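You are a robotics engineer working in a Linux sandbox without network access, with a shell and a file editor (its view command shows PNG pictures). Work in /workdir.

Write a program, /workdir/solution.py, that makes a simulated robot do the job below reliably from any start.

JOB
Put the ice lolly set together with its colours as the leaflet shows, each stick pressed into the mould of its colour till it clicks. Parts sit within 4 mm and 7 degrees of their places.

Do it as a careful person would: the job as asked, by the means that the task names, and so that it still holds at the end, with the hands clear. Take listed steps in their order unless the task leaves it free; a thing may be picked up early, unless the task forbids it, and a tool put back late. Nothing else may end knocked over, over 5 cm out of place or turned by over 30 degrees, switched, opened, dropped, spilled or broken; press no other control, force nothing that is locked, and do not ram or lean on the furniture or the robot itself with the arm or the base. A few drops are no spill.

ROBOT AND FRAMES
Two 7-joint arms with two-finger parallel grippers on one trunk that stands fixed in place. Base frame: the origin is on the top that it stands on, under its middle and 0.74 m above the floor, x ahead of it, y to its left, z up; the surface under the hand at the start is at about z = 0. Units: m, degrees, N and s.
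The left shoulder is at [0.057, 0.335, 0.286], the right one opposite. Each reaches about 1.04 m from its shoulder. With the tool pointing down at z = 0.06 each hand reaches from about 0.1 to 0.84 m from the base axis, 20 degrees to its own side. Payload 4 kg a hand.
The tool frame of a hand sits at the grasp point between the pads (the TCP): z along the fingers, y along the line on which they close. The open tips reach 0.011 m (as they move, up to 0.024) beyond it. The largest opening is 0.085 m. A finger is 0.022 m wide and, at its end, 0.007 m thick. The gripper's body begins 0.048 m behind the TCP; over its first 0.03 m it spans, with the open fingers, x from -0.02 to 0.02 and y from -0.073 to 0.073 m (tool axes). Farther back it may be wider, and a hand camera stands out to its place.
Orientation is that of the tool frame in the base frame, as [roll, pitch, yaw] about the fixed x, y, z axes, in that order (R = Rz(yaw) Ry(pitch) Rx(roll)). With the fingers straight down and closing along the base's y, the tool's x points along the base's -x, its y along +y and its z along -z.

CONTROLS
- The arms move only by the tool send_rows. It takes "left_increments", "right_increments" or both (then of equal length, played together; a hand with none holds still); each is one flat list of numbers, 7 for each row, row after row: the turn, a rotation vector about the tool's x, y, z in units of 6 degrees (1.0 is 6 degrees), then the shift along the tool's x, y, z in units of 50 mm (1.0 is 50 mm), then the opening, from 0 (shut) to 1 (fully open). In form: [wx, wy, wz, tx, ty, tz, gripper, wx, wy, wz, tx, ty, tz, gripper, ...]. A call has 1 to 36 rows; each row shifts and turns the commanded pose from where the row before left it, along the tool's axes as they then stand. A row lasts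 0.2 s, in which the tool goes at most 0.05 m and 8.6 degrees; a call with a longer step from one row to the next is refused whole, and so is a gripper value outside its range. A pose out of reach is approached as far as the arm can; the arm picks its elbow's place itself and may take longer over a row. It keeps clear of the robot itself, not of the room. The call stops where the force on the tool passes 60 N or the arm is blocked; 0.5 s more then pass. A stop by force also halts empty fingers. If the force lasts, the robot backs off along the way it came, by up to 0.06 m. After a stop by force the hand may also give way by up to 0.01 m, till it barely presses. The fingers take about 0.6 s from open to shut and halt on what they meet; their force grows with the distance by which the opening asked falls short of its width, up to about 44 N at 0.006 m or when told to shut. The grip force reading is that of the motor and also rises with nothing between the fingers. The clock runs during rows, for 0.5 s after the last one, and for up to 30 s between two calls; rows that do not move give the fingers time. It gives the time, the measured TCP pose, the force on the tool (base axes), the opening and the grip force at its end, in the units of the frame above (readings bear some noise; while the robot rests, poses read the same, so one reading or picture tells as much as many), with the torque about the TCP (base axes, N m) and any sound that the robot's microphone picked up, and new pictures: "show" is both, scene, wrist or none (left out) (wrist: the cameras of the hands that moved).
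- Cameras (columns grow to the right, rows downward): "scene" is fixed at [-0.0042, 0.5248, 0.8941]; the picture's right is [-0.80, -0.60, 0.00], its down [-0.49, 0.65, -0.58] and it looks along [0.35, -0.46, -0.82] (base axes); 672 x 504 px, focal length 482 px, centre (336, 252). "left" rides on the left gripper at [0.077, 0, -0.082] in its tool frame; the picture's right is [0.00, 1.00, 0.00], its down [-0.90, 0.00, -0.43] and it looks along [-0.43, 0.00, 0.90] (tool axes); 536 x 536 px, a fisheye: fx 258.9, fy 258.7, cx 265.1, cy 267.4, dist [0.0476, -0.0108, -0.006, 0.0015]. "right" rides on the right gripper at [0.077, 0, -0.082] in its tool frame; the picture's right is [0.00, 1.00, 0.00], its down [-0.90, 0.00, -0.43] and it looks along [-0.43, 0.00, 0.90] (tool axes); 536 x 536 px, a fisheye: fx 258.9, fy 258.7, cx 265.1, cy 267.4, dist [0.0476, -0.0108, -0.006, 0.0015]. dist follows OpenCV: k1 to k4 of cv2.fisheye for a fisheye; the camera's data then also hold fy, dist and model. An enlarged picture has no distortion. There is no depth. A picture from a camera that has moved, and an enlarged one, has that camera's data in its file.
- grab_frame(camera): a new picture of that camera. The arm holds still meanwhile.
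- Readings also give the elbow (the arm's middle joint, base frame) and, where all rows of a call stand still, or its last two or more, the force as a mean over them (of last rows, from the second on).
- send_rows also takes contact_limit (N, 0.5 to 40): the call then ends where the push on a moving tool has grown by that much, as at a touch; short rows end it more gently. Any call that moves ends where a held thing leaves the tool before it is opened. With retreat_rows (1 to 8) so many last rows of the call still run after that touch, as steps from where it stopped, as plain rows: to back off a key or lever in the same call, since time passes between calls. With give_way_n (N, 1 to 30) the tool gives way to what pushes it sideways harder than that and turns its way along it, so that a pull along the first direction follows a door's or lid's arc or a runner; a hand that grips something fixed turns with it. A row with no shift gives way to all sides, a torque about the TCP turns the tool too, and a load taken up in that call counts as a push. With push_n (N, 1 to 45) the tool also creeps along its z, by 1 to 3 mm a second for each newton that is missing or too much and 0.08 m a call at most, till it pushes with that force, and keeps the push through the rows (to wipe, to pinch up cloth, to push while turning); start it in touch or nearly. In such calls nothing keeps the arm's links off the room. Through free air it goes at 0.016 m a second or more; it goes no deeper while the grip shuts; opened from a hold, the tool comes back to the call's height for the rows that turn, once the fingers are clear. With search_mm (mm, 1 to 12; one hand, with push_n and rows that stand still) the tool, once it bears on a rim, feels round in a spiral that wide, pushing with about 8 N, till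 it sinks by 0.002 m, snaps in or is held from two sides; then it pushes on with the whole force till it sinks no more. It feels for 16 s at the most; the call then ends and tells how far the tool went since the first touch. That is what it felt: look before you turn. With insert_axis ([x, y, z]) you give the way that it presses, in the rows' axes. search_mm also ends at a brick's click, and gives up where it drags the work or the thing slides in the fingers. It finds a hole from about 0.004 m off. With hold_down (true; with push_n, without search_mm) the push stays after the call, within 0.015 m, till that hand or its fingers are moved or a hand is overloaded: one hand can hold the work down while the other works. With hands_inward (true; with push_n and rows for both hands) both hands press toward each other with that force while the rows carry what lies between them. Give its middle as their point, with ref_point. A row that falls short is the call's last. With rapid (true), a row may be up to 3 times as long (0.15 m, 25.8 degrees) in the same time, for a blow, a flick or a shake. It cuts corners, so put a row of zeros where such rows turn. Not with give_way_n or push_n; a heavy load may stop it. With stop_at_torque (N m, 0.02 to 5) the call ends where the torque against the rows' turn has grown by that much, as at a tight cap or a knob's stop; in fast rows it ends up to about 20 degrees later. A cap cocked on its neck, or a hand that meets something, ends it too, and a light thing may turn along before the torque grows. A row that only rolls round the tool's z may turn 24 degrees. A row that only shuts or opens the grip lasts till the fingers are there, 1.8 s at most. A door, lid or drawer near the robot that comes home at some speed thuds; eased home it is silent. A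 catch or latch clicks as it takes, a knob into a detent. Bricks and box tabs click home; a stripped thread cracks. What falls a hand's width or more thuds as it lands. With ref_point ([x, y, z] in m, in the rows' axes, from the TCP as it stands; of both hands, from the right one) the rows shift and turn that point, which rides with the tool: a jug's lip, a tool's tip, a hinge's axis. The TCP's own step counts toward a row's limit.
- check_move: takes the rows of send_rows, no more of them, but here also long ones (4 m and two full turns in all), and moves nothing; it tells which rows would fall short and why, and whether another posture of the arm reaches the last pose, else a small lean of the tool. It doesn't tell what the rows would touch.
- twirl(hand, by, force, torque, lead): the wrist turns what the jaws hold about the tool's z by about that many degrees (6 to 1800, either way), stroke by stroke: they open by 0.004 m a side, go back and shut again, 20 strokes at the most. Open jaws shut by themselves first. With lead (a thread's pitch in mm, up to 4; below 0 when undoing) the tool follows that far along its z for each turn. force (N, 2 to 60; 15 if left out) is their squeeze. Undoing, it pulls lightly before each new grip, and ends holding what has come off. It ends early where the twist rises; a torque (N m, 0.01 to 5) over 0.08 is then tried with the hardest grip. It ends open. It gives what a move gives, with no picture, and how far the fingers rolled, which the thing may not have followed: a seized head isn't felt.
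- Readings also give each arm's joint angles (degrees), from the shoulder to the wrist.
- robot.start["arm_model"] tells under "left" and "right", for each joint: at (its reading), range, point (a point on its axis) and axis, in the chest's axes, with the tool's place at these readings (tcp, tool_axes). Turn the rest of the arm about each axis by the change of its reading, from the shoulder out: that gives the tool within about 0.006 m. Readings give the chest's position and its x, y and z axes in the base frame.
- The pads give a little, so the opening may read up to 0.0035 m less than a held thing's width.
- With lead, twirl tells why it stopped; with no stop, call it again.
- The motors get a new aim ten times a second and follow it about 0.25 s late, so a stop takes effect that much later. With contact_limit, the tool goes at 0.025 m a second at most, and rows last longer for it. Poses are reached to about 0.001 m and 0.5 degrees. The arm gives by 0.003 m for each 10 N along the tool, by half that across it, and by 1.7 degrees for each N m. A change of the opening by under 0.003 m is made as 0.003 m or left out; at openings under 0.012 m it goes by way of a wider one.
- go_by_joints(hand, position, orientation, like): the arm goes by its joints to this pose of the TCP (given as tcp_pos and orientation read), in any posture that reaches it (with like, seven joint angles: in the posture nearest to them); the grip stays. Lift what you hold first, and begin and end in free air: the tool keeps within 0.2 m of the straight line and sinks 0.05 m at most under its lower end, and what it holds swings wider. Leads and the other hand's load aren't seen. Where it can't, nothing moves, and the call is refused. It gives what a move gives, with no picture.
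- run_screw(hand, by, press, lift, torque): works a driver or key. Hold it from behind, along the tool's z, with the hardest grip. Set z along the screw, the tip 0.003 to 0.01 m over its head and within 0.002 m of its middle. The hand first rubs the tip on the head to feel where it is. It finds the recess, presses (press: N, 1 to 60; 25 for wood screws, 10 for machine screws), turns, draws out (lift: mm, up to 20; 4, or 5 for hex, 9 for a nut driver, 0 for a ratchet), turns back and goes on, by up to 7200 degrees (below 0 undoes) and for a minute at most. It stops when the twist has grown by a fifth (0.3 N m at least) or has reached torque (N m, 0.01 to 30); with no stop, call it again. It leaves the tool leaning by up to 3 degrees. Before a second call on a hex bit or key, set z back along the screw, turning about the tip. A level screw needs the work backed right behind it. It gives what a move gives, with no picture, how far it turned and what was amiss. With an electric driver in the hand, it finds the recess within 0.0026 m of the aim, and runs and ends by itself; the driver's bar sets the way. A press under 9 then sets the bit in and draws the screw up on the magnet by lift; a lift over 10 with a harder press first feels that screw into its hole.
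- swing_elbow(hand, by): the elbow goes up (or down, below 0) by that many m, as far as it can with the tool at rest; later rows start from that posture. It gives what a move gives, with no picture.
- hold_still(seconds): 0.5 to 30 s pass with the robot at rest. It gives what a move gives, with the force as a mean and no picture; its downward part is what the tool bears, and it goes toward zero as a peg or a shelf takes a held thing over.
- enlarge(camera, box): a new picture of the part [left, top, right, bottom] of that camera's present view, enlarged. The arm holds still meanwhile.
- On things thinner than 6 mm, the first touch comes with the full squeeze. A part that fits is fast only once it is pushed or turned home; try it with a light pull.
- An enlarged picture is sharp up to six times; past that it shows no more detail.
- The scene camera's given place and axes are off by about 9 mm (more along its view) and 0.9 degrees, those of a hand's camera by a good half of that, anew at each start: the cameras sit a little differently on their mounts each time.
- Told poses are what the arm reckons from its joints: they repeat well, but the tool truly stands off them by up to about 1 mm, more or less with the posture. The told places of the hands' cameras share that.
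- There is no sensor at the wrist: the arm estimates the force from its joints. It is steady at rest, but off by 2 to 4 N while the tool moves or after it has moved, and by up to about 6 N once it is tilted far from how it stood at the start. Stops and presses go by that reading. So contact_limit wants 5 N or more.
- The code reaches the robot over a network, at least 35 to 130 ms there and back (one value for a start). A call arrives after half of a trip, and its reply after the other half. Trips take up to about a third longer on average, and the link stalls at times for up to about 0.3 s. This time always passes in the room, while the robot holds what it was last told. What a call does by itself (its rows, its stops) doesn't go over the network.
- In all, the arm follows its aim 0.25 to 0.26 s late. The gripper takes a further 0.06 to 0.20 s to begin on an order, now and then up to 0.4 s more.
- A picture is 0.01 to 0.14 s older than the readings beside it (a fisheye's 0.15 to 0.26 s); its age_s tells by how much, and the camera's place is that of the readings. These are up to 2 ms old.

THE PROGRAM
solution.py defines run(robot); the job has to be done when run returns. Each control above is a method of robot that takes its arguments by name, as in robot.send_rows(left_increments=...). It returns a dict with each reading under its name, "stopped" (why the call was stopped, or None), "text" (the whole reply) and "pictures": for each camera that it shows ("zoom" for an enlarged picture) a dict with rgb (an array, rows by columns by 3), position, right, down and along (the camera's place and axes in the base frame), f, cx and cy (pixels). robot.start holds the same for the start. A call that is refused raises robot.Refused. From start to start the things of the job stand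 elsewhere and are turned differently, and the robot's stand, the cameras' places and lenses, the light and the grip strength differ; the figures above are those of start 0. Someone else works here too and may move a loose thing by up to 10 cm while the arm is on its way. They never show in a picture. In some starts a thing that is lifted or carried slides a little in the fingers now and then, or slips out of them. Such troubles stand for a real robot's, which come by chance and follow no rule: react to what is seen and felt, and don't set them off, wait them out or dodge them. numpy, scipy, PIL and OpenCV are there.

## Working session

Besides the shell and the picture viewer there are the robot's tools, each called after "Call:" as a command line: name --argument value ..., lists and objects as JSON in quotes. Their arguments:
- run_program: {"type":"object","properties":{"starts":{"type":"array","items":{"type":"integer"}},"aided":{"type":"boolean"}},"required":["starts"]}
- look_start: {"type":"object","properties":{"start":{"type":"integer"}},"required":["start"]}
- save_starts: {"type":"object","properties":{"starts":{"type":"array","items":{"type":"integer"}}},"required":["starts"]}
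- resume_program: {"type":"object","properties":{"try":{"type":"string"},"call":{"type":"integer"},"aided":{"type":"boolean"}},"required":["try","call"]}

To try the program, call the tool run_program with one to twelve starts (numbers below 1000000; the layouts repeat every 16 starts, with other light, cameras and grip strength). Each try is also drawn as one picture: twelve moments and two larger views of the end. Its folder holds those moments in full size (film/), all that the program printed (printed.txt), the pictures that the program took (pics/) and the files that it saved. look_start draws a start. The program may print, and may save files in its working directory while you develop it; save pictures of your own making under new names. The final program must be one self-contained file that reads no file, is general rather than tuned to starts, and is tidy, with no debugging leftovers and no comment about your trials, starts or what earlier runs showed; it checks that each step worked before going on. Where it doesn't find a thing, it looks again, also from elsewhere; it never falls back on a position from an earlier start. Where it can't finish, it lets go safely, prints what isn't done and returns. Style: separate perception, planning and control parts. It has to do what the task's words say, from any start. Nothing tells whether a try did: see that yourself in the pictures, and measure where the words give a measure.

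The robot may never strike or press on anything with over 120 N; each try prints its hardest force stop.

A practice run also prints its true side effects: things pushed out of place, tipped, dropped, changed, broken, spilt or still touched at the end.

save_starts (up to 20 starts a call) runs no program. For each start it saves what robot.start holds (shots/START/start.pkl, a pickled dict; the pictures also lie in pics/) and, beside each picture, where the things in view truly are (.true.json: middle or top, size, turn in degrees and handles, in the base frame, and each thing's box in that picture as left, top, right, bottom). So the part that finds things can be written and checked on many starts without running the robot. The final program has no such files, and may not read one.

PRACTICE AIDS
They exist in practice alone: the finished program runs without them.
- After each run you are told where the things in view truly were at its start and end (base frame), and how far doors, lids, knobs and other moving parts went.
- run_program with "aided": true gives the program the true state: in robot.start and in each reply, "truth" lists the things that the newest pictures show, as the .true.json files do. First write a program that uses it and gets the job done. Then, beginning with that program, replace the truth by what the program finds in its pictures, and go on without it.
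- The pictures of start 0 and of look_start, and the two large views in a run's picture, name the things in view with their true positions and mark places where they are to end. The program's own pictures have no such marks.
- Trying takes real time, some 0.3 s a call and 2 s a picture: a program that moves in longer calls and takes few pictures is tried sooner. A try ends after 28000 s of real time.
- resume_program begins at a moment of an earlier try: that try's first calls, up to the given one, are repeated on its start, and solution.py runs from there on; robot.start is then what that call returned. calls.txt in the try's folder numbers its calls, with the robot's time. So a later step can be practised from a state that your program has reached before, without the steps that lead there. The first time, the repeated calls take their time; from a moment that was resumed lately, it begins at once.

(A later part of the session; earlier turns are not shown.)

```bash
cd /workdir; ls; ls runs | tail -20; wc -l src/*.py; cat src/p6_job.py
```

```text
bak
dev
log.txt
pics
runs
shots
solution.py
src
start0
view
views.pkl
024_start34
024_start38
024_start39
024_start41
024_start44
024_start45
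024_start46
024_start47
025_start48
025_start49
025_start50
025_start51
025_start52
025_start53
025_start54
025_start55
025_start56
025_start57
025_start58
025_start59
   176 src/p1_geometry.py
   214 src/p2_models.py
   642 src/p3_perception.py
    75 src/p4a_kin.py
   404 src/p4b_plan.py
   151 src/p5_control.py
   463 src/p6_job.py
  2125 total


# ======================================================================================
# The job
# ======================================================================================

# From where the left hand first looks round, and its wrist's roll there; the right one mirrors it.
LOOKOUTS = ((.47, .24, .37, 120), (.45, -.02, .37, 40), (.25, .22, .36, -40), (.22, -.02, .33, -120))
# For each kind of part: how far above its seat it hangs clear, how far above it the tight part of
# the way begins, within what height it counts as being in, and how much play it has there.
Fitting = namedtuple('Fitting', 'clear tight home play')
FITTINGS = {END: Fitting(.010, .010, .004, .001), RACK: Fitting(.011, .011, .003, .002),
            MOULD: Fitting(.051, .051, .010, .003), STICK: Fitting(.056, .012, .006, .0015)}
# The forces with which a stick is pressed, till it clicks.
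PRESSES = (25, 38)
# Where to feel for a seat: along its x and y in units of the play, and turned by degrees.
NUDGES = ((0, 0, 0), (0, 0, 0), (1, 0, 0), (-1, 0, 0), (0, 1, 0), (0, -1, 0), (0, 0, .8), (0, 0, -.8),
          (1, 1, 0), (-1, -1, 0), (1, -1, 0), (-1, 1, 0),
          (0, 2.2, 0), (0, -2.2, 0), (2.2, 0, 0), (-2.2, 0, 0), (0, 3.5, 0), (0, -3.5, 0))


class Scout:
    """Moves the hands' cameras about to find things."""

    def __init__(self, body, scene):
        self.body, self.scene, self.planner = body, scene, body.planner

    def look_round(self, start):
        """Views of the whole table from high above."""
        body = self.body
        views = [body.view(arm, start['pictures'][hand]) for hand, arm in body.arms.items()]
        for arm in body.arms.values():
            arm.glide(moved(z=max(LOOKOUTS[0][2] - arm.pose[2, 3], 0)) @ arm.pose, .04)
        self.planner.choose_parking(0)
        for hand in ('right', 'left'):
            arm = body.arms[hand]
            for x, y, z, roll in LOOKOUTS:
                place = np.array([x, SIDE[hand] * y, z])
                way = place - self.planner.linkages[hand].shoulder
                yaw = math.degrees(math.atan2(way[1], way[0])) + 180 - SIDE[hand] * roll
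                stop = self.planner.best_stop(hand, [pointing_down(place, yaw)])
                if stop:
                    body.go_alone(arm, stop)
                    views.append(body.view(arm))
            body.park(arm)
            views.append(body.view(arm))
        return views

    def look_at(self, point, height=.2, count=2):
        """Views of a point from several sides, by whichever hand is better placed."""
        views = []
        for hand in sorted(SIDE, key=lambda hand: (self.body.arms[hand].load is not None,
                                                   length(point - self.body.arms[hand].pose[:3, 3]))):
            while len(views) < count:
                stop = self.planner.viewpoint(hand, point, height, [view.pose[:3, 3] for view in views])
                if stop is None:
                    break
                arm = self.body.arms[hand]
                try:
                    self.body.go_alone(arm, stop)
                except Barred:
                    break
                if arm.load is None and arm.width < WIDEST - .005:
                    arm.open(WIDEST)
                views.append(self.body.view(arm))
                self.notice_absent(views[-1])
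        return views

    def survey(self, start):
        """Finds everything; returns the colours of the six places as the leaflet shows them."""
        scene = self.scene
        views = self.look_round(start)
        scene.find_landmarks(views)
        scene.table = table_grid(views)
        for thing in scene.landmarks:
            if thing.lost:
                self.locate(thing, views)
        self.planner.choose_parking(60)
        for part in scene.parts:
            if part.lost:
                scene.find(part, views, scene.SURE)
        for part in scene.parts:
            if part.lost:
                self.locate(part, views)
        scene.table = table_grid(views, boxes_of(scene.parts))
        for _ in range(3):
            order = scene.colour_order(views)
            if order:
                return order
            views = self.look_at(apply(scene.leaflet.pose, KEY_PATCHES.mean(0) - [0, .06, 0]))
        raise Trouble('the colours on the leaflet cannot be made out')

    def locate(self, thing, views):
        """Looks where a thing seems to be, else where least was seen; adds what it sees to the views."""
        scene, points = self.scene, self.scene.table.points
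        last = None if thing.pose is None else thing.core
        remoteness = 1.0 if last is None else 1 + (length(points[:, :2] - last[:2]) / .1) ** 2
        if not thing.seated:
            thing.pose = None
        may_be_home = not thing.seated and (thing.has_been_seated or thing.kind is MOULD and scene.rack.seated)
        tried = np.zeros(len(points))
        for attempt in range(14):
            if views and may_be_home and scene.in_seat(thing, views):
                scene.seat(thing)
                return
            region = {} if last is None or attempt > 8 else dict(centre=last, radius=.16 + .04 * attempt)
            fit = scene.best_fit(thing, views, anywhere=last is not None or attempt > 1, **region) if views else None
            spot = apply(fit.pose, thing.kind.core) if fit and fit.quality > .2 else None
            seen = spot is not None and exposure(views, spot[None], fit.others)[0]
            least = scene.SURE if seen < 4 else scene.GOOD if seen < 8 or attempt < 6 else scene.FAIR
            if spot is not None and min(fit.quality, fit.firmness + .05) > least and seen > .6:
                scene.note(thing, fit.pose)
                return
            if spot is None or seen > 8 or tried[length(points - spot).argmin()] > 1.5:
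                boxes = scene.others(thing)
                covered = (STAND + boxes).distances(points + .01 * UP).min(1) < .012
                need = (exposure(views, points + .01 * UP, boxes) + .05 + 2 * tried) * remoteness
                spot = points[np.where(covered & (attempt > 0 or last is None), np.inf, need).argmin()]
            tried += np.exp(-(length(points[:, :2] - spot[:2]) / .08) ** 2)
            views += self.look_at(spot, .24 if thing.kind.small else .3)
        raise Missing(f'the {thing.name} is nowhere to be seen')

    def find_lost(self):
        views = []
        for thing in self.scene.things * 2:
            if thing.lost:
                self.locate(thing, views)

    def inspect(self):
        """Looks at the stand from several sides, to see that all that was put in is still in place."""
        scene = self.scene
        views = [] if scene.anchor.lost else self.look_at(scene.base.core, .28, 3)
        if not views or not scene.follow_stand(views):
            self.locate(scene.anchor, views)
        scene.check_stand(views)

    def notice_absent(self, view):
        """Counts the things near the camera as lost that are no longer where they were; returns them."""
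        scene, loads = self.scene, [arm.load for arm in self.body.arms.values()]
        absent = scene.absent([thing for thing in scene.things
                               if thing not in loads and (thing is scene.anchor or not thing.seated)], view)
        for thing in absent:
            thing.lost = True
        return absent


class Handler:
    """Picks parts up, passes them from hand to hand, and puts them in their places."""

    def __init__(self, body, scene, scout):
        self.body, self.scene, self.scout, self.planner = body, scene, scout, body.planner

    def look(self, arm, thing, spread=PINCHED):
        """Close views of a thing; the hold on what is held and the things round it are checked in them."""
        views = self.body.close_views(arm, thing)
        if arm.load:
            self.check_hold(arm, views, spread)
        absent = self.scout.notice_absent(views[0])
        if absent:
            raise Trouble(f'the {absent[0].name} is not where it was')
        return views

    def close_in(self, arm, part, grip):
        """Takes the last step to a part and shuts the fingers on it; else backs off."""
        target = part.pose @ grip.pose
        arm.feel(target)
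        if difference(arm.pose, target)[0] < .005:
            arm.shut()
            if arm.grips(grip.width):
                return
        arm.open(grip.opening)
        arm.glide(arm.pose @ moved(z=-BACK_OFF))
        raise Trouble(f'the {arm.hand} hand missed the {part.name}')

    def pick(self, part, visit):
        arm, grip, scene = self.body.arms[visit.hand], visit.grip, self.scene
        arm.open(grip.opening)
        self.body.go_alone(arm, visit.stop)
        views = []
        for back in (BACK_OFF / 2, BACK_OFF / 5):
            views += self.look(arm, part)
            fit = scene.refit(part, views)
            if fit.quality < scene.FAIR or fit.firmness < .2:
                part.lost = True
                raise Trouble(f'the {part.name} does not lie as it seemed')
            scene.note(part, fit.pose)
            if not self.planner.still_works(arm.hand, part, part.pose, grip, False):
                raise Trouble(f'the {part.name} needs another grip')
            arm.settle(part.pose @ grip.pose @ moved(z=-back), .0006)
        self.close_in(arm, part, grip)
        arm.hold(part, part.pose)
        way_out = self.planner.way_out(part)
        if way_out.any():
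            arm.feel(moved(*way_out) @ arm.pose, BUMP)
        arm.rise(PICK_LIFT)

    def check_hold(self, arm, views, spread):
        """Sees how the part really sits in the fingers."""
        fit = self.scene.held_fit(arm.load, arm.pose, views, spread)
        if fit.quality < self.scene.FAIR:
            raise Trouble(f'it is unclear how the {arm.load.name} sits in the {arm.hand} hand')
        arm.hold(arm.load, fit.pose)

    def hand_over(self, part, handover):
        body, grip = self.body, handover.taking.grip
        taker, giver = body.arms[handover.taking.hand], body.arms[OTHER[handover.taking.hand]]
        body.go_alone(giver, handover.stop)
        taker.open(grip.opening)
        body.go(taker, handover.taking.stop)
        self.check_hold(giver, body.close_views(giver, part), ASKEW)
        views = []
        for back in (BACK_OFF / 2, BACK_OFF / 5):
            views += body.close_views(taker, part)
            self.check_hold(giver, views, OFFERED)
            if not self.planner.hands_fit(giver.grip, grip, .002):
                raise Trouble(f'the {part.name} has shifted in the {giver.hand} hand')
            taker.settle(part.pose @ grip.pose @ moved(z=-back), .0006)
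        self.close_in(taker, part, grip)
        taker.hold(part, part.pose)
        giver.open(giver.width + HANDOVER_SLACK)
        giver.glide(giver.pose @ moved(z=-BACK_OFF))
        self.check_hold(taker, body.close_views(taker, part), PINCHED)

    def see_stand(self, views):
        if not self.scene.follow_stand(views):
            self.scene.anchor.lost = True
            raise Trouble(f'the {self.scene.anchor.name} is not where it was')

    def see_seat(self, part, views):
        """Where a part belongs, by the stand or by its own mould."""
        scene, mouth = self.scene, None
        if part.kind is STICK:
            mouth = (scene.mouth(part.colour, views, scene.SURE)
                     or scene.mouth(part.colour, views, scene.FAIR if scene.follow_stand(views) else scene.GOOD))
        if not mouth and part is not scene.rack:
            self.see_stand(views)
        seat = scene.base.pose @ part.seat
        if mouth:
            seat[:2, 3] = mouth
        return seat

    def aim(self, arm, goal):
        """Looks at the held part and at its seat; returns the goal as it now appears."""
        part = arm.load
        seat = self.see_seat(part, self.look(arm, part))
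        goal = nearest_twin(seat, goal)
        if not self.planner.still_works(arm.hand, part, goal, arm.grip, True):
            raise Trouble(f'the {part.name} cannot go in as it is held')
        return goal

    @staticmethod
    def push_home(arm, goal):
        """Lowers the held part toward its seat, and presses a stick in; says whether it is home."""
        part, fitting = arm.load, FITTINGS[arm.load.kind]

        def gap():
            return part.pose[2, 3] - goal[2, 3]

        arm.heard_click = False
        arm.feel(moved(z=-.004) @ goal @ arm.grip.pose, stride=2 * fitting.play)
        if not arm.heard_click and .003 < gap() < fitting.tight - .004:
            arm.feel(moved(z=-.004 - gap()) @ arm.pose, 10, .002)
        if part.kind is not STICK:
            return gap() < fitting.home
        for force in PRESSES:
            if gap() < fitting.home and not arm.heard_click:
                arm.feel(moved(z=-.045) @ arm.pose, force, .002)
        return arm.heard_click

    def insert(self, arm, goal):
        """Feels for the seat at and round the goal; says whether the held part went home."""
        part, fitting = arm.load, FITTINGS[arm.load.kind]
        for x, y, turn in NUDGES:
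            nudged = goal @ moved(x * fitting.play, y * fitting.play) @ turned('z', turn)
            arm.settle(moved(z=fitting.tight + .005) @ nudged @ arm.grip.pose)
            if self.push_home(arm, nudged):
                return True
            arm.rise(goal[2, 3] + fitting.tight + .006 - part.pose[2, 3])
        return False

    def let_go(self, arm):
        arm.open(arm.width + RELEASE_SLACK)
        arm.glide(arm.pose @ moved(z=-BACK_OFF))

    def fit_in(self, part, visit):
        """Puts a held part into its seat and checks it there."""
        arm, goal, scene = self.body.arms[visit.hand], visit.pose, self.scene
        beside = part is scene.rack and self.planner.stop_beside(arm.hand, visit.stop, goal)
        if beside:
            self.body.go_alone(arm, beside)
            self.see_stand(self.look(arm, scene.base))
        self.body.go_alone(arm, visit.stop)
        goal = self.aim(arm, goal)
        arm.settle(moved(z=FITTINGS[part.kind].clear + .014) @ goal @ arm.grip.pose, .0006)
        goal = self.aim(arm, goal)
        arm.settle(moved(z=FITTINGS[part.kind].clear + .009) @ goal @ arm.grip.pose, .0006)
        if not self.insert(arm, goal):
            arm.rise(goal[2, 3] + PLACE_LIFT - part.pose[2, 3])
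            raise Misfit(f'the {part.name} did not go home')
        self.let_go(arm)
        scene.seat(part)
        views = self.body.close_views(arm, part)
        if part is not scene.rack:
            scene.follow_stand(views)
        scene.check_seats([part], views)
        if not part.seated:
            raise Trouble(f'the {part.name} does not sit in its place')

    def lay_down(self, part, visit):
        arm = self.body.arms[visit.hand]
        self.body.go_alone(arm, visit.stop)
        self.look(arm, part, ASKEW)
        arm.settle(moved(z=.012) @ visit.pose @ arm.grip.pose, .001)
        arm.feel(moved(z=-.002) @ visit.pose @ arm.grip.pose, stride=.002)
        self.let_go(arm)
        part.pose = visit.pose

    def draw_out(self, drag):
        """Bears lightly on a part with shut fingers and draws it along."""
        arm = self.body.arms[drag.hand]
        arm.shut()
        self.body.go_alone(arm, drag.stop)
        if arm.feel(moved(z=-.012) @ drag.touch, stride=.002)['stopped']:
            arm.rise(-.002)
            arm.glide(moved(*drag.way) @ arm.pose, .004, push_n=LIGHT_PUSH)
        arm.rise(PICK_LIFT)

    def shed(self, arm):
        """Sets the held part down on bare table by feel, however it may sit in the fingers."""
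        part, stop = arm.load, self.planner.shedding_stop(arm.hand, self.scene.table)
        self.body.go_alone(arm, stop)
        arm.feel(moved(z=.002 - gripper(arm.width).lowest(arm.pose[None])[0]) @ arm.pose, stride=.005)
        self.let_go(arm)
        part.lost = True


class Job:
    """Builds the set in the leaflet's order."""

    def __init__(self, robot):
        self.robot, self.scene = robot, Scene()
        self.body = Body(robot, self.scene.things)
        self.planner = self.body.planner
        self.scout = Scout(self.body, self.scene)
        self.handler = Handler(self.body, self.scene, self.scout)

    def bring(self, part, goals, put):
        """Works step by step, planning anew each time; says whether `put` has left the part at a goal."""
        shunned, troubles = [], Counter()
        while troubles.total() < 12:
            plan = None
            try:
                self.scout.find_lost()
                if part.seated:
                    return True
                plan = self.planner.transfer(part, goals(), shunned)
                if plan is None or troubles[Misfit] == 2:
                    return False
                if plan.picking:
                    self.handler.pick(part, plan.picking)
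                elif plan.handover:
                    self.handler.hand_over(part, plan.handover)
                else:
                    put(part, plan.placing)
                    return True
            except (Dropped, Missing):
                raise
            except Trouble as trouble:
                print(f'Trying again: {trouble}.')
                troubles[type(trouble)] += 1
                if plan and plan.picking:
                    shunned.append(plan.picking)
                if troubles.total() % 3 == 0:
                    self.start_afresh(part)
        raise Trouble(f'the {part.name} keeps going wrong')

    def start_afresh(self, part):
        """Empties the hands, and forgets where exactly a part is."""
        self.empty_hands()
        part.lost = True

    def seats(self, part):
        return [self.scene.base.pose @ part.seat @ twin for twin in (np.eye(4), HALF_TURN)]

    def places_aside(self, part, rest):
        """Where a part could rest on the table, if possible so that it can be taken straight to its seat."""
        def leads_on(place):
            laid = copy.copy(part)
            laid.pose = place
            return self.planner.transfer(laid, self.seats(part))

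        free = self.planner.free_places(part, rest, self.scene.table)
        return list(filter(leads_on, free)) or free

    def set_aside(self, part):
        """Gets a part to lie elsewhere: lays it there, or else sets it down anyhow or draws it along."""
        for rest in part.kind.rests[:3]:
            if self.bring(part, functools.partial(self.places_aside, part, rest), self.handler.lay_down):
                return
        if not any(arm.load for arm in self.body.arms.values()):
            drag = self.planner.drag(part, self.scene.table)
            if drag:
                self.handler.draw_out(drag)
        self.start_afresh(part)

    def install(self, part):
        """Brings a part to its seat; if that fails, sets it aside and sees to what it should go into."""
        for _ in range(4):
            for loose in self.scene.lying_on_stand():
                if loose is not part:
                    self.set_aside(loose)
            if self.bring(part, lambda: self.seats(part), self.handler.fit_in):
                return
            self.set_aside(part)
            seated = [other for other in self.scene.parts if other.seated]
            self.scout.inspect()
            if not all(other.seated for other in seated):
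                raise Trouble('a part has come out of its place')
        raise Trouble(f'there is no way to bring the {part.name} to its place')

    def build(self):
        """Installs part after part; after a mishap and at the end, goes over the stand again."""
        sequence = self.scene.assign_seats(self.scout.survey(self.robot.start))
        patience = 30
        while patience > 0:
            patience -= 1
            try:
                self.empty_hands()
                if any(part.seated for part in sequence):
                    self.scout.inspect()
                    self.scout.find_lost()
                if all(part.seated for part in sequence):
                    return
                for part in sequence:
                    if not part.seated:
                        self.install(part)
            except Trouble as trouble:
                print(f'Looking everything over: {trouble}.')
                patience -= 0 if isinstance(trouble, Dropped) else 5

    def empty_hands(self):
        for arm in self.body.arms.values():
            if arm.load:
                self.handler.shed(arm)

    def finish(self):
        """Leaves the hands empty and clear of the work."""
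        with contextlib.suppress(Trouble):
            self.empty_hands()
        for arm in self.body.arms.values():
            with contextlib.suppress(Trouble):
                self.body.park(arm)


def run(robot):
    job = Job(robot)
    try:
        job.build()
    except (Trouble, robot.Refused) as trouble:
        print(f'Giving up: {trouble}.')
    job.finish()
    missing = [part.name for part in job.scene.parts if not part.seated]
    print(f'Not done: {", ".join(missing)}.' if missing else 'The set is put together.')
```

```bash
cd /workdir; cat src/p3_perception.py
```

```text
# ======================================================================================
# Perception
# ======================================================================================

COLOURS = ('red', 'orange', 'yellow', 'green', 'blue', 'purple')
LABELS = ('table', 'dull', 'dark', 'grey', 'shade', 'white', 'wood') + COLOURS
DARK = LABELS.index('dark')
TABLE_RGB = np.array([85.0, 115.0, 108.0])
# For each label: its hues and its least strength, once the picture is balanced on the table top.
HUES = {'dull': (150, 230, .04), 'table': (150, 230, .07), 'wood': (38, 85, .09), 'red': (-15, 38, .15),
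        'orange': (38, 63, .30), 'yellow': (68, 115, .19), 'green': (115, 166, .16),
        'blue': (222, 280, .15), 'purple': (280, 345, .10)}
# What else a surface of each colour may look like, in shade or in glare; faint likeness may cover half of it.
FAINT = 0.05
LOOKALIKES = {'white': {'shade': .5, 'grey': .5}, 'grey': {'white': FAINT, 'shade': FAINT, 'dull': .4},
              'wood': {'orange': .6, 'yellow': .3}, 'red': {'orange': .1},
              'orange': {'red': .3, 'wood': .2, 'yellow': .1}, 'yellow': {'orange': .2, 'wood': .3},
              'paper': {'white': 1.0, 'shade': .5, 'grey': .5, **dict.fromkeys(COLOURS, .3)}}
# The grey of the ends is a little cool, whereas white plastic in the shade looks a little warm.
WARMEST_GREY = 0.007
OTHER_THING = -0.4
FISHEYE_FOCUS = 260.0
TABLE_MIDDLE, TABLE_RADIUS = np.array([.4, 0, 0]), 0.8
# The heights on which a part may have come to rest: table, draining hole, board, rack, block or moulds.
IN_BLOCK_LEVEL = 0.006
ANY_LEVELS = (0.0, IN_BLOCK_LEVEL, .016, .03, .056, .08)


def balance(image):
    """The gains for red, green and blue that give the table top its usual colour."""
    hue, saturation, value = cv2.split(cv2.cvtColor(image / 255, cv2.COLOR_RGB2HSV))
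    table = (hue > 130) & (hue < 205) & (saturation > .12) & (saturation < .55) & (value > .15)
    return np.float32(TABLE_RGB / np.median(image[table], axis=0) if table.sum() > 2000 else (1, 1, 1))


def chroma(image):
    """The brightness of each pixel, how red it is against green, and how yellow against blue."""
    red, green, blue = cv2.split(image)
    total = red + green + blue + 15
    return total, (red - green) / total, ((red + green) / 2 - blue) / total


def labelled(image):
    """The label of each pixel of a balanced picture."""
    total, a, b = chroma(image)
    hue, strength = np.degrees(np.arctan2(b, a)), np.hypot(a, b)
    labels = np.where(total > 480, LABELS.index('white'), LABELS.index('shade')).astype(np.uint8)
    labels[(b < WARMEST_GREY) & (total < 540)] = LABELS.index('grey')
    for name, (first, last, least) in HUES.items():
        labels[((hue - first) % 360 < last - first) & (strength > least)] = LABELS.index(name)
    labels[(total < 75) | (total < 130) & (labels <= LABELS.index('shade'))] = DARK
    return labels


def likeness(colour):
    """How much each label speaks for a colour, from -1 to 1."""
    known = {'table': -1.0, 'dull': -1.0, 'dark': 0.0, **LOOKALIKES.get(colour, {}), colour: 1.0}
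    return np.array([known.get(label, OTHER_THING) for label in LABELS], np.float32)


class Slack:
    """How far a camera truly is from its told place, in its own axes."""

    def __init__(self, metres, degrees):
        self.spread = np.repeat([metres, math.radians(degrees)], 3)
        self.shift = np.zeros(6)


class View:
    """One picture, with its camera and with the robot's own parts that may be in the way."""

    def __init__(self, picture, mount, blockers, gains=None):
        self.told = framed(picture['position'], picture['along'], np.array(picture['down']))
        self.focus = np.array([picture['f'], picture.get('fy', picture['f'])])
        self.centre = np.array([picture['cx'], picture['cy']]) - 0.5
        self.distortion = picture.get('dist')
        self.mount, self.sway, self.blockers = mount, Slack(.001, .15), blockers
        self.image = cv2.GaussianBlur(picture['rgb'].astype(np.float32), (0, 0), 0.7)
        self.gains = balance(self.image) if gains is None else gains
        self.labels = labelled(self.image * self.gains)
        self.grain = math.sqrt(max(self.focus[0] / FISHEYE_FOCUS, 1.0))
        self.enlarged_for = None

    @property
    def pose(self):
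        return self.told @ twist(self.mount.shift + self.sway.shift)

    def pixels(self, points):
        local = apply(inverse(self.pose), points)
        off_axis = np.maximum(length(local[..., :2]), 1e-9)
        angle = np.minimum(np.arctan2(off_axis, local[..., 2]), 1.5)
        if self.distortion is None:
            radius = np.tan(angle)
        else:
            radius = angle * np.polyval([*self.distortion[::-1], 1.0], angle ** 2)
        return local[..., :2] * (radius / off_axis)[..., None] * self.focus + self.centre

    def framing(self, pixels, border=0):
        return ((pixels > border) & (pixels < np.array(self.labels.shape[::-1]) - 1 - border)).all(-1)

    def square_round(self, points):
        """The left, top, right and bottom of a square of the picture that shows the points."""
        pixels, size = self.pixels(points), len(self.labels)
        half = np.clip(np.ptp(pixels, axis=0).max() / 2 + 12, 55, size / 2)
        middle = np.clip((pixels.min(0) + pixels.max(0)) / 2, half, size - half)
        return [int(side) for side in (*middle - half, *middle + half)]

    def labels_at(self, points):
        pixels = self.pixels(points)
        inside = self.framing(pixels)
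        columns, rows = np.rint(pixels * inside[:, None]).astype(int).T
        return np.where(inside, self.labels[rows, columns], DARK)

    def hidden(self, points, others):
        """Which points lie behind or in the other boxes, or behind or close by the robot."""
        boxes = self.blockers + others
        eye = self.pose[:3, 3]
        start = boxes.local(eye)
        ends = boxes.local(points)
        rays = ends - start + 1e-12
        middle, half = -start / rays, boxes.halves / np.abs(rays)
        enter, leave = (middle - half).max(-1), (middle + half).min(-1)
        short = 1 - .006 / length(points - eye)[:, None]
        behind = (enter > 0) & (enter < leave) & (enter < short)
        margins = np.where(np.arange(len(boxes.halves)) < len(self.blockers.halves), .0015, -.0015)
        return (behind | ((np.abs(ends) - boxes.halves).max(-1) < margins)).any(1)


def evidence(views, colour, points):
    """How much the views agree that there is that colour at the points, from -1 to 1."""
    votes, weights = 0.0, 1e-9
    for view in views:
        labels = view.labels_at(points)
        weight = np.where(labels == DARK, .15, 1.0) / length(points - view.pose[:3, 3]) ** 2
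        votes, weights = votes + weight * likeness(colour)[labels], weights + weight
    return votes / weights


@functools.cache
def probes(kind, number):
    """Points in a part and points beside it, relative to its core, for one of its attitudes."""
    pose = kind.attitudes[number]
    solid, random = kind.solid.placed(pose), np.random.default_rng(0)
    faces = solid.halves.prod(1) / solid.halves.min(1)
    chosen = random.choice(len(faces), 300, p=faces / faces.sum())
    local = random.uniform(-1, 1, (300, 3)) * np.maximum(solid.halves[chosen] - .002, 0)
    inner = np.einsum('nij,nj->ni', solid.poses[chosen, :3, :3], local) + solid.poses[chosen, :3, 3]
    ways = np.column_stack([unit(random.normal(size=(3000, 2))), np.zeros(3000)])
    outer = np.tile(inner, (10, 1)) + ways * random.uniform(1, 5, (3000, 1)) * kind.cell
    plumb = outer[:, None] * [1, 1, 0] + np.linspace(0, inner[:, 2].max(), 30)[:, None] * UP
    gaps = solid.distances(plumb).min((1, 2))
    outer = outer[(gaps > kind.cell) & (gaps < 3 * kind.cell)]
    core = apply(pose, kind.core)
    return inner[:90] - core, outer[:90] - core


class Volume:
    """Evidence for a colour on a grid of cells, worked out only where it is asked for."""

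    def __init__(self, views, colour, cell, centre, radius, taken):
        self.views, self.colour, self.cell, self.taken = views, colour, cell, taken
        self.half = int(radius / cell) + 2
        self.shape = (2 * self.half + 1, 2 * self.half + 1, int(min(80 * cell, .45) / cell))
        self.strides = np.array([self.shape[1] * self.shape[2], self.shape[2], 1])
        self.corner = np.array([centre[0] - self.half * cell, centre[1] - self.half * cell, -cell])
        self.values = np.full(math.prod(self.shape), np.nan, np.float32)

    def steps(self, offsets):
        return np.rint(offsets / self.cell).astype(int) @ self.strides

    def points(self, cells):
        return self.corner + np.stack(np.unravel_index(cells, self.shape), axis=-1) * self.cell

    def __getitem__(self, cells):
        new = np.unique(cells[np.isnan(self.values[cells])])
        if len(new):
            points = self.points(new)
            values = evidence(self.views, self.colour, points)
            likely = np.flatnonzero(values > 0)
            for chunk in np.array_split(likely, len(likely) // 5000 + 1):
                gaps = self.taken.distances(points[chunk]).min(1, initial=1.0)
                values[chunk[gaps < .8 * self.cell]] = OTHER_THING
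            self.values[new] = values
        return self.values[cells]


def guesses(views, thing, centre, radius, taken, attitudes, levels):
    """Poses within a radius at which the thing's colour fills its shape, best first."""
    kind = thing.kind
    volume = Volume(views, thing.colour, kind.cell, centre, radius + kind.radius + 6 * kind.cell, taken)
    span = np.arange(-radius, radius, kind.cell)
    floor = np.stack(np.meshgrid(span + centre[0], span + centre[1], [0.0]), axis=-1).reshape(-1, 3)
    floor = floor[length(floor[:, :2] - centre[:2]) < radius]
    found = []
    for (number, rest), level in itertools.product(enumerate(attitudes), levels):
        core = apply(rest, kind.core)
        anchors = volume.steps(floor + (core[2] + level) * UP - volume.corner)
        anchors = anchors[volume[anchors] > .15]
        beside = volume[anchors[:, None] + volume.steps(ring(1, 1, .5, 0) * 2 * kind.radius)].mean(1)
        chosen = np.argsort(beside - volume[anchors])[:1500]
        anchors, beside = anchors[chosen], beside[chosen]
        if not len(anchors):
            continue
        period = 180 if kind is not LEAFLET and abs(rest[2, 2]) > .99 else 360
        yaws = np.arange(0, period, min(12.0, math.degrees(1.2 * kind.cell / kind.radius)))
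        inside, around = (volume[anchors[:, None] + np.array(
            [volume.steps(apply(turned('z', yaw), points)) for yaw in yaws])[:, None]].mean(-1)
            for points in probes(kind, number))
        scores, places = inside - .7 * around - .5 * beside, volume.points(anchors)
        for _ in range(3):
            at_yaw, at_place = np.unravel_index(scores.argmax(), scores.shape)
            pose = moved(*places[at_place, :2], level) @ turned('z', yaws[at_yaw]) @ moved(*-core[:2]) @ rest
            found.append((scores[at_yaw, at_place] - .2 * (number > 0 and kind is not STICK), pose))
            scores[np.ix_(np.abs(wrapped((yaws - yaws[at_yaw]) * 360 / period)) < 35 * 360 / period,
                          length(places - places[at_place]) < kind.radius)] = -2
    found.sort(key=lambda guess: -guess[0])
    return [pose for score, pose in found if score > max(.45, found[0][0] - .5)]


def outline(view, kind, pose, spacing):
    """Points along the edges that a part shows in a view, the edges' directions, and which are creases."""
    eye, normal = view.pose[:3, 3], pose[:3, 2]
    facing = inverse(framed(eye, apply(pose, kind.points.mean(0)) - eye, view.pose[:3, 1]))

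    def flat(points):
        local = apply(facing, points)
        return local[:, :2] / np.maximum(local[:, 2:], .01)

    def along(loop):
        edges = np.roll(loop, -1, axis=0) - loop
        shown = np.radians(angle_between(loop - eye, loop + edges - eye)) * view.focus[0]
        marks = np.arange(spacing / 2, shown.sum(), spacing)
        edge = np.searchsorted(np.cumsum(shown), marks)
        share = 1 - (np.cumsum(shown)[edge] - marks) / shown[edge]
        return np.hstack([loop[edge] + share[:, None] * edges[edge], unit(edges[edge])])

    def left_of_eye(found):
        return (np.cross(normal, found[:, 3:]) * unit(eye - found[:, :3])).sum(1)

    hulls = [apply(pose, hull) for hull in kind.hulls]
    loops = [hull[cv2.convexHull(flat(hull).astype(np.float32), returnPoints=False)[:, 0]]
             for hull in hulls]
    samples = []
    for loop in loops:
        found = along(loop)
        for other in (flat(other) for other in loops if other is not loop):
            inward = unit(np.roll(other, -1, axis=0) - other)[:, ::-1] * [-1, 1]
            depth = flat(found[:, :3]) @ inward.T - (other * inward).sum(1)
            found = found[depth.min(1) < -1.0 / view.focus[0]]
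        samples.append(found)
    for rim in (apply(pose, rim) for rim in kind.rims):
        if angle_between(eye - rim.mean(0), normal) < 60:
            found = along(rim)
            found[left_of_eye(found) > 0, :3] -= kind.rim_depth * normal
            samples.append(found)
    borders = sum(map(len, samples))
    for crease in (apply(pose, crease) for crease in kind.creases):
        if view.grain > 1.2 and angle_between(eye - crease.mean(0), normal) < 70:
            found = along(crease)
            found = found[left_of_eye(found) < -.1]
            samples.append(found[~view.hidden(found[:, :3], kind.solid.placed(pose))])
    samples = np.vstack(samples)
    return samples[:, :3], samples[:, 3:], np.arange(len(samples)) >= borders


def edge_offsets(view, colour, pixels, normals, creases, reach):
    """How far along each normal the likeliest edge of a colour lies; NaN where there is none."""
    steps = np.arange(-reach - 2, reach + 2.1, .5)
    grid = (pixels[:, None] + normals[:, None] * steps[:, None]).astype(np.float32)
    shades = cv2.remap(view.image, grid, None, cv2.INTER_CUBIC)
    own = cv2.remap(likeness(colour)[view.labels], grid, None, cv2.INTER_LINEAR)
    slope = length(shades[:, 2:] - shades[:, :-2])
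    before, here, after = slope[:, 2:-4], slope[:, 3:-3], slope[:, 4:-2]
    inside, outside = own[:, :-8], own[:, 8:]
    if colour in COLOURS and view.grain > 1.2:
        # A glossy flank mirrors what is behind it and keeps only a tinge of its own colour.
        _, a, b = chroma(shades * view.gains)
        hue = math.radians(np.mean(HUES[colour][:2]))
        tinge = a * math.cos(hue) + b * math.sin(hue)
        pale = np.hypot(a, b)[:, :-8] < .2
        inside = np.where(pale, np.maximum(inside, np.minimum((tinge[:, :-8] - tinge[:, 8:]) / .04 - 1, .6)), inside)
    merit = np.sqrt(here) * (1.1 + inside)
    merit *= np.where(creases[:, None], 1.1 + outside, 1 + np.clip(inside - outside, 0, 2))
    merit *= (here >= before) & (here >= after) & (here > 3 + 1.5 * minimum_filter1d(slope, 11)[:, 3:-3])
    merit *= np.exp(-.5 * (steps[4:-4] / (.7 * reach)) ** 2)
< truncated lines 288-382 >
..."""Moves the fits, and the given slacks of the cameras with them, until the edges match."""
    free = [*fits, *slacks]
    spread = np.concatenate([item.spread for item in free])
    for reach in reaches:
        offsets, rows = [], []
        for fit in fits:
            matches = [fit.match(view, reach) for view in fit.views]
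            fit.misses, fit.leverage, _ = map(np.concatenate, zip(*matches))
            offsets.append(fit.misses)
            for view, (_, by_thing, by_camera) in zip(fit.views, matches):
                parts = {fit: by_thing, view.mount: by_camera, view.sway: by_camera}
                rows.append(np.hstack([parts.get(item, np.zeros((len(by_thing), len(item.shift)))) for item in free]))
        offsets, rows = np.concatenate(offsets), np.vstack(rows) * spread
        offsets, rows = offsets[~np.isnan(offsets)], rows[~np.isnan(offsets)]
        so_far = np.concatenate([item.shift for item in free]) / spread
        step, noise = np.zeros(len(spread)), max(1.0, reach / 2)
        for scale in (1.5, 1, .7, .5, .5):
            weighted = rows.T / (noise ** 2 + ((offsets - rows @ step) / scale) ** 2)
            step = np.linalg.solve(weighted @ rows + np.eye(len(step)), weighted @ offsets - so_far)
        for item, shift in zip(free, np.split((so_far + step) * spread, np.cumsum([len(item.shift) for item in free]))):
            item.shift = shift


class Scene:
    """The things on the table, each where it was last seen."""

    FAIR, GOOD, SURE = 0.35, 0.5, 0.65

    def __init__(self):
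        self.leaflet = Thing(LEAFLET, 'paper', 'leaflet')
        self.block = Thing(BLOCK, 'wood', 'draining block')
        self.base, self.rack = Thing(BASE, 'white', 'base'), Thing(RACK, 'white', 'rack')
        self.ends = [Thing(END, 'grey', f'{which} end') for which in ('first', 'second')]
        self.moulds = {colour: Thing(MOULD, colour) for colour in COLOURS}
        self.sticks = {colour: Thing(STICK, colour) for colour in COLOURS}
        self.parts = [self.base, self.rack, *self.moulds.values(), *self.sticks.values(), *self.ends]
        self.things = [self.leaflet, self.block, *self.parts]
        self.landmarks = [self.leaflet, self.block, self.rack, self.base]
        self.table = None

    @property
    def anchor(self):
        """The part by which the half-built stand is best seen."""
        return self.rack if self.rack.seated else self.base

    def riders(self, thing, pose):
        """The parts that go along if a thing comes to a pose, each with its own new pose."""
        if not (thing.seated and thing is self.anchor):
            return {}
        base = nearest_twin(levelled(pose), self.base.pose)
        return {part: base @ part.seat for part in self.parts if part.seated}

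    def others(self, thing, small_too=True):
        """The boxes of all things that stay behind if one is moved."""
        riders = self.riders(thing, np.eye(4))
        return boxes_of(other for other in self.things if other is not thing and other not in riders
                        and not other.lost and (small_too or not other.kind.small))

    def note(self, thing, pose):
        """Notes where a thing is, which cannot be lower than on the table; a tilted rack is not seated."""
        pose = moved(z=max(0, -apply(pose, thing.kind.points)[:, 2].min() - .0005)) @ pose
        if thing is self.rack and angle_between(pose[:3, 2], UP) > 8:
            thing.seated = False
        for part, place in (self.riders(thing, pose) or {thing: pose}).items():
            part.pose, part.lost = place, False

    def fitted(self, thing, pose, views, spread=RESTING, reaches=(10, 6, 4, 3, 2), pivot=None):
        carried = [part.kind.boxes.placed(place) for part, place in self.riders(thing, pose).items()
                   if part is not thing]
        fit = Fit(thing, pose, views, sum(carried, self.others(thing)), spread, pivot)
        adjust([fit], reaches)
        return fit

    def refit(self, thing, views):
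        """The best match for a thing close to where it was last seen."""
        rest = thing.pose if thing.seated else thing.kind.at_rest(thing.pose)
        fits = [self.fitted(thing, rest, views, RESTING, (14, 10, 6, 4, 3, 2))] if rest is not None else []
        if not thing.seated and not any(fit.quality > .75 for fit in fits):
            fits.append(self.fitted(thing, thing.pose, views, LOOSE / 3, (14, 10, 6, 4, 3, 2)))
        return max(fits, key=Fit.merit)

    def follow_stand(self, views):
        """Notes where the stand is, if the views show it plainly near its last place; says whether they do."""
        fit = self.refit(self.anchor, views)
        plain = fit.quality > self.GOOD and fit.firmness > self.FAIR
        if plain:
            self.note(self.anchor, fit.pose)
        return plain

    def mouth(self, colour, views, least):
        """The x and y of a seated mould's opening, if the views show it well enough; else None."""
        fit = self.fitted(self.moulds[colour], self.moulds[colour].pose, views, SEATED)
        return tuple(apply(fit.pose, MOULD_HEIGHT * UP)[:2]) if fit.quality > least else None

    def held_fit(self, thing, tool, views, spread):
        """The best match for a part between the fingers, where it may have swung, rocked or slid."""
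        unchanged = best = self.fitted(thing, thing.pose, views, spread, (5, 4, 3, 2, 2), tool)
        for changes in (SMALL_SLIPS, LARGE_SLIPS):
            poses = [tool @ turned('y', swing) @ turned('x', rock) @ moved(z=slide) @ inverse(tool) @ thing.pose
                     for swing, rock, slide in changes]
            fits = [self.fitted(thing, pose, views, spread, (14, 10, 7, 5, 4, 3, 2), tool) for pose in poses]
            best = max([best, *fits], key=lambda fit: fit.quality + fit.firmness + .1 * (fit is unchanged))
            if best.quality > self.GOOD and best.firmness > self.GOOD:
                break
        return best

    def plausible(self, fit):
        """Whether a fitted thing is over the table, and sunk neither into it nor into anything as large."""
        kind, poses = fit.thing.kind, fit.pose[None]
        if self.table and length((self.table.points - apply(fit.pose, kind.core))[:, :2]).min() > .1:
            return False
        gap = kind.solid.clearance(poses, self.others(fit.thing, kind.small))[0]
        return min(kind.solid.lowest(poses)[0], gap) > -1.7 * kind.cell

    def empty_seats(self, kind):
        """The poses in which a part of a kind could have fallen into the rack or its moulds."""
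        return [self.base.pose @ part.seat for part in self.parts
                if part.kind is kind and self.rack.seated and not part.seated]

    def best_fit(self, thing, views, centre=TABLE_MIDDLE, radius=TABLE_RADIUS, anywhere=False):
        """The best match for a thing within a radius, lying flat or else leaning; or None."""
        kind = thing.kind
        fallen = anywhere and kind.pinches
        levels = ((thing.seat[2, 3],) if thing.seated else ANY_LEVELS if fallen
                  else (0.0, IN_BLOCK_LEVEL) if kind is STICK else (0.0,))
        reaches = (6, 4, 3, 2) if kind.small else (20, 14, 10, 6, 4, 3)
        poses = guesses(views, thing, centre, radius, STAND + self.others(thing, kind.small),
                        kind.attitudes if fallen else kind.rests, levels)
        fits = []
        for pose in poses[:8 + 12 * anywhere] + self.empty_seats(kind):
            fits.append(self.fitted(thing, pose, views, RESTING, (10, *reaches)))
            if (kind.small or fallen) and .2 < fits[-1].quality < .8:
                fits.append(self.fitted(thing, fits[-1].pose, views, LOOSE, (10, 8, *reaches)))
            fits = list(filter(self.plausible, fits))
            if any(fit.quality > .8 for fit in fits):
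                break
        best = max(fits, key=Fit.merit, default=None)
        if best and kind.small and best.quality < self.SURE:
            fit = self.fitted(thing, best.pose @ kind.flip, views, LOOSE, (10, 8, *reaches))
            best = max(filter(self.plausible, (best, fit)), key=Fit.merit)
        for along, across, turn in SHAKES if best and not kind.small else ():
            if best.quality < self.SURE:
                pose = best.pose @ moved(along * kind.radius, across * kind.radius) @ turned('z', turn)
                fit = self.fitted(thing, pose, views, RESTING, (30, 20, *reaches))
                best = max(filter(self.plausible, (best, fit)), key=Fit.merit)
        return best

    def find(self, thing, views, least, **where):
        """Searches for a thing and notes where it is; says whether it was found."""
        fit = self.best_fit(thing, views, **where)
        if fit and fit.quality > least:
            self.note(thing, fit.pose)
        return bool(fit and fit.quality > least)

    def absent(self, things, view):
        """Those of the things that the view should show plainly, but doesn't."""
        near = [thing for thing in things if thing.pose is not None and length(thing.core - view.pose[:3, 3]) < .35]
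        fits = [self.fitted(thing, thing.pose, [view], RESTING, (8, 5, 3, 2)) for thing in near]
        return [fit.thing for fit in fits if len(fit.misses) > 40 and fit.shown > .5 and fit.quality < .25]

    def calibrate(self, views):
        """Works out how the cameras sit on the hands, from the large things seen from all sides."""
        fits = [Fit(thing, levelled(thing.pose), views, self.others(thing))
                for thing in self.landmarks if thing.pose is not None]
        adjust(fits[-3:], (14, 10, 6, 4, 3, 2), [*{view.mount for view in views}, *(view.sway for view in views)])
        for fit in fits[:-3]:
            adjust([fit])
        for fit in fits:
            fit.thing.pose, fit.thing.lost = (fit.pose, False) if fit.quality > self.SURE else (None, True)

    def find_landmarks(self, views):
        """Finds the large things, each of which helps to set the cameras right for the next."""
        for thing in self.landmarks * 3:
            if thing.lost and self.find(thing, views, .25):
                self.calibrate(views)

    def colour_order(self, views):
        """The colours of the six places as the leaflet shows them; None if they are not clear."""
        patches = apply(self.leaflet.pose, KEY_PATCHES[:, None] + np.outer([-.007, 0, .007], X_AXIS)).reshape(-1, 3)
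        views = [view for view in views if not view.hidden(patches, self.others(self.leaflet)).any()
                 and (view.pose[:3, 3] - patches[0]) @ (self.leaflet.pose @ LEAFLET_LEAN)[:3, 1] < -.1]
        if not views:
            return None
        votes = np.array([evidence(views, colour, patches).reshape(6, -1).mean(1) for colour in COLOURS])
        order = [COLOURS[best] for best in votes.argmax(0)]
        return order if len(set(order)) == len(COLOURS) and votes.max(0).min() > .3 else None

    def assign_seats(self, order):
        """Gives each part its seat, with the leaflet's back row away from the reader; returns them in order."""
        if not -135 < wrapped(heading(self.base.pose) - heading(self.leaflet.pose)) < 45:
            self.base.pose = self.base.pose @ HALF_TURN
        self.base.seated = True
        self.ends.sort(key=lambda end: apply(inverse(self.base.pose), end.core)[0])
        for end, x in zip(self.ends, (-END_X, END_X)):
            end.seat = moved(x, 0, FLOOR_Z)
        self.rack.seat = moved(z=RACK_Z)
        for colour, (y, x) in zip(order, itertools.product((MOULD_Y, -MOULD_Y), (-MOULD_X, 0, MOULD_X))):
            self.moulds[colour].seat = moved(x, y, FLOOR_Z)
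            self.sticks[colour].seat = moved(x, y, FLOOR_Z + MOULD_HEIGHT)
        middles_first = [order[place] for place in (1, 0, 2, 4, 3, 5)]
        return [*self.ends, self.rack, *map(self.moulds.get, middles_first), *map(self.sticks.get, middles_first)]

    def lying_on_stand(self):
        """The loose parts that lie where the stand is to rise."""
        room = box((-.131, .131), (-.064, .064), (0, .15))
        return [part for part in self.parts if not part.seated and not part.lost
                and room.clearance(self.base.pose[None], part.boxes())[0] < -.003]

    def in_seat(self, part, views):
        """Whether the views show a part in its seat; None if they don't show enough of that place."""
        seat = self.base.pose @ part.seat
        tight, loose = (self.fitted(part, seat, views, spread) for spread in (SEATED, LOOSE / 3))
        sunk = loose.shift[2] < -.004 and tight.quality > self.GOOD
        fit = tight if sunk else max(tight, loose, key=Fit.merit)
        offset = apply(fit.pose, part.kind.core) - apply(seat, part.kind.core)
        if fit.quality > self.GOOD:
            return bool(length(offset[:2]) < (.0045 if part.kind is END else .007)
                        and abs(offset[2]) < .004 and difference(fit.pose, seat)[1] < 7)
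        return False if len(fit.misses) > 40 and fit.shown > .5 and fit.quality < .25 else None

    def seat(self, part):
        part.pose, part.seated, part.lost = self.base.pose @ part.seat, True, False
        part.has_been_seated = True

    def check_seats(self, parts, views):
        """Counts those of the seated parts as lost that the views show to be out of their seats."""
        for part in parts:
            if part.seated and self.in_seat(part, views) is False:
                part.seated, part.lost = False, True

    def check_stand(self, views):
        """Checks the seats from the top down; a part in its seat vouches for what is under it."""
        self.check_seats(self.sticks.values(), views)
        self.check_seats([self.moulds[colour] for colour in COLOURS if not self.sticks[colour].seated], views)
        self.check_seats([] if self.rack.seated else self.ends, views)


Table = namedtuple('Table', 'points bare')


def table_grid(views, known=Boxes()):
    """Points on the table top, and which of them are bare but for the known things."""
    span = np.arange(-TABLE_RADIUS, TABLE_RADIUS, .02)
    points = TABLE_MIDDLE + np.stack(np.meshgrid(span, span, [0.0]), axis=-1).reshape(-1, 3)
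    bare = evidence(views, 'table', points)
    inside = Delaunay(points[bare > .6, :2]).find_simplex(points[:, :2]) >= 0
    shaded = np.mean([view.hidden(points, known) for view in views], axis=0) - np.mean(
        [view.hidden(points, Boxes()) for view in views], axis=0)
    bare = (bare + 2 * shaded > .3) | (known.distances(points).min(1, initial=1.0) < .015)
    bare &= binary_erosion(inside.reshape(len(span), -1), iterations=3).ravel()
    return Table(points[inside], bare[inside])


def exposure(views, points, boxes):
    """How well each point has been seen: more for nearer and more frontal views."""
    total = np.zeros(len(points))
    for view in views:
        rays = points - view.pose[:3, 3]
        shown = (angle_between(rays, view.pose[:3, 2]) < 55) & ~view.hidden(points, boxes)
        total += shown * (.3 / length(rays)) ** 3
    return total
```

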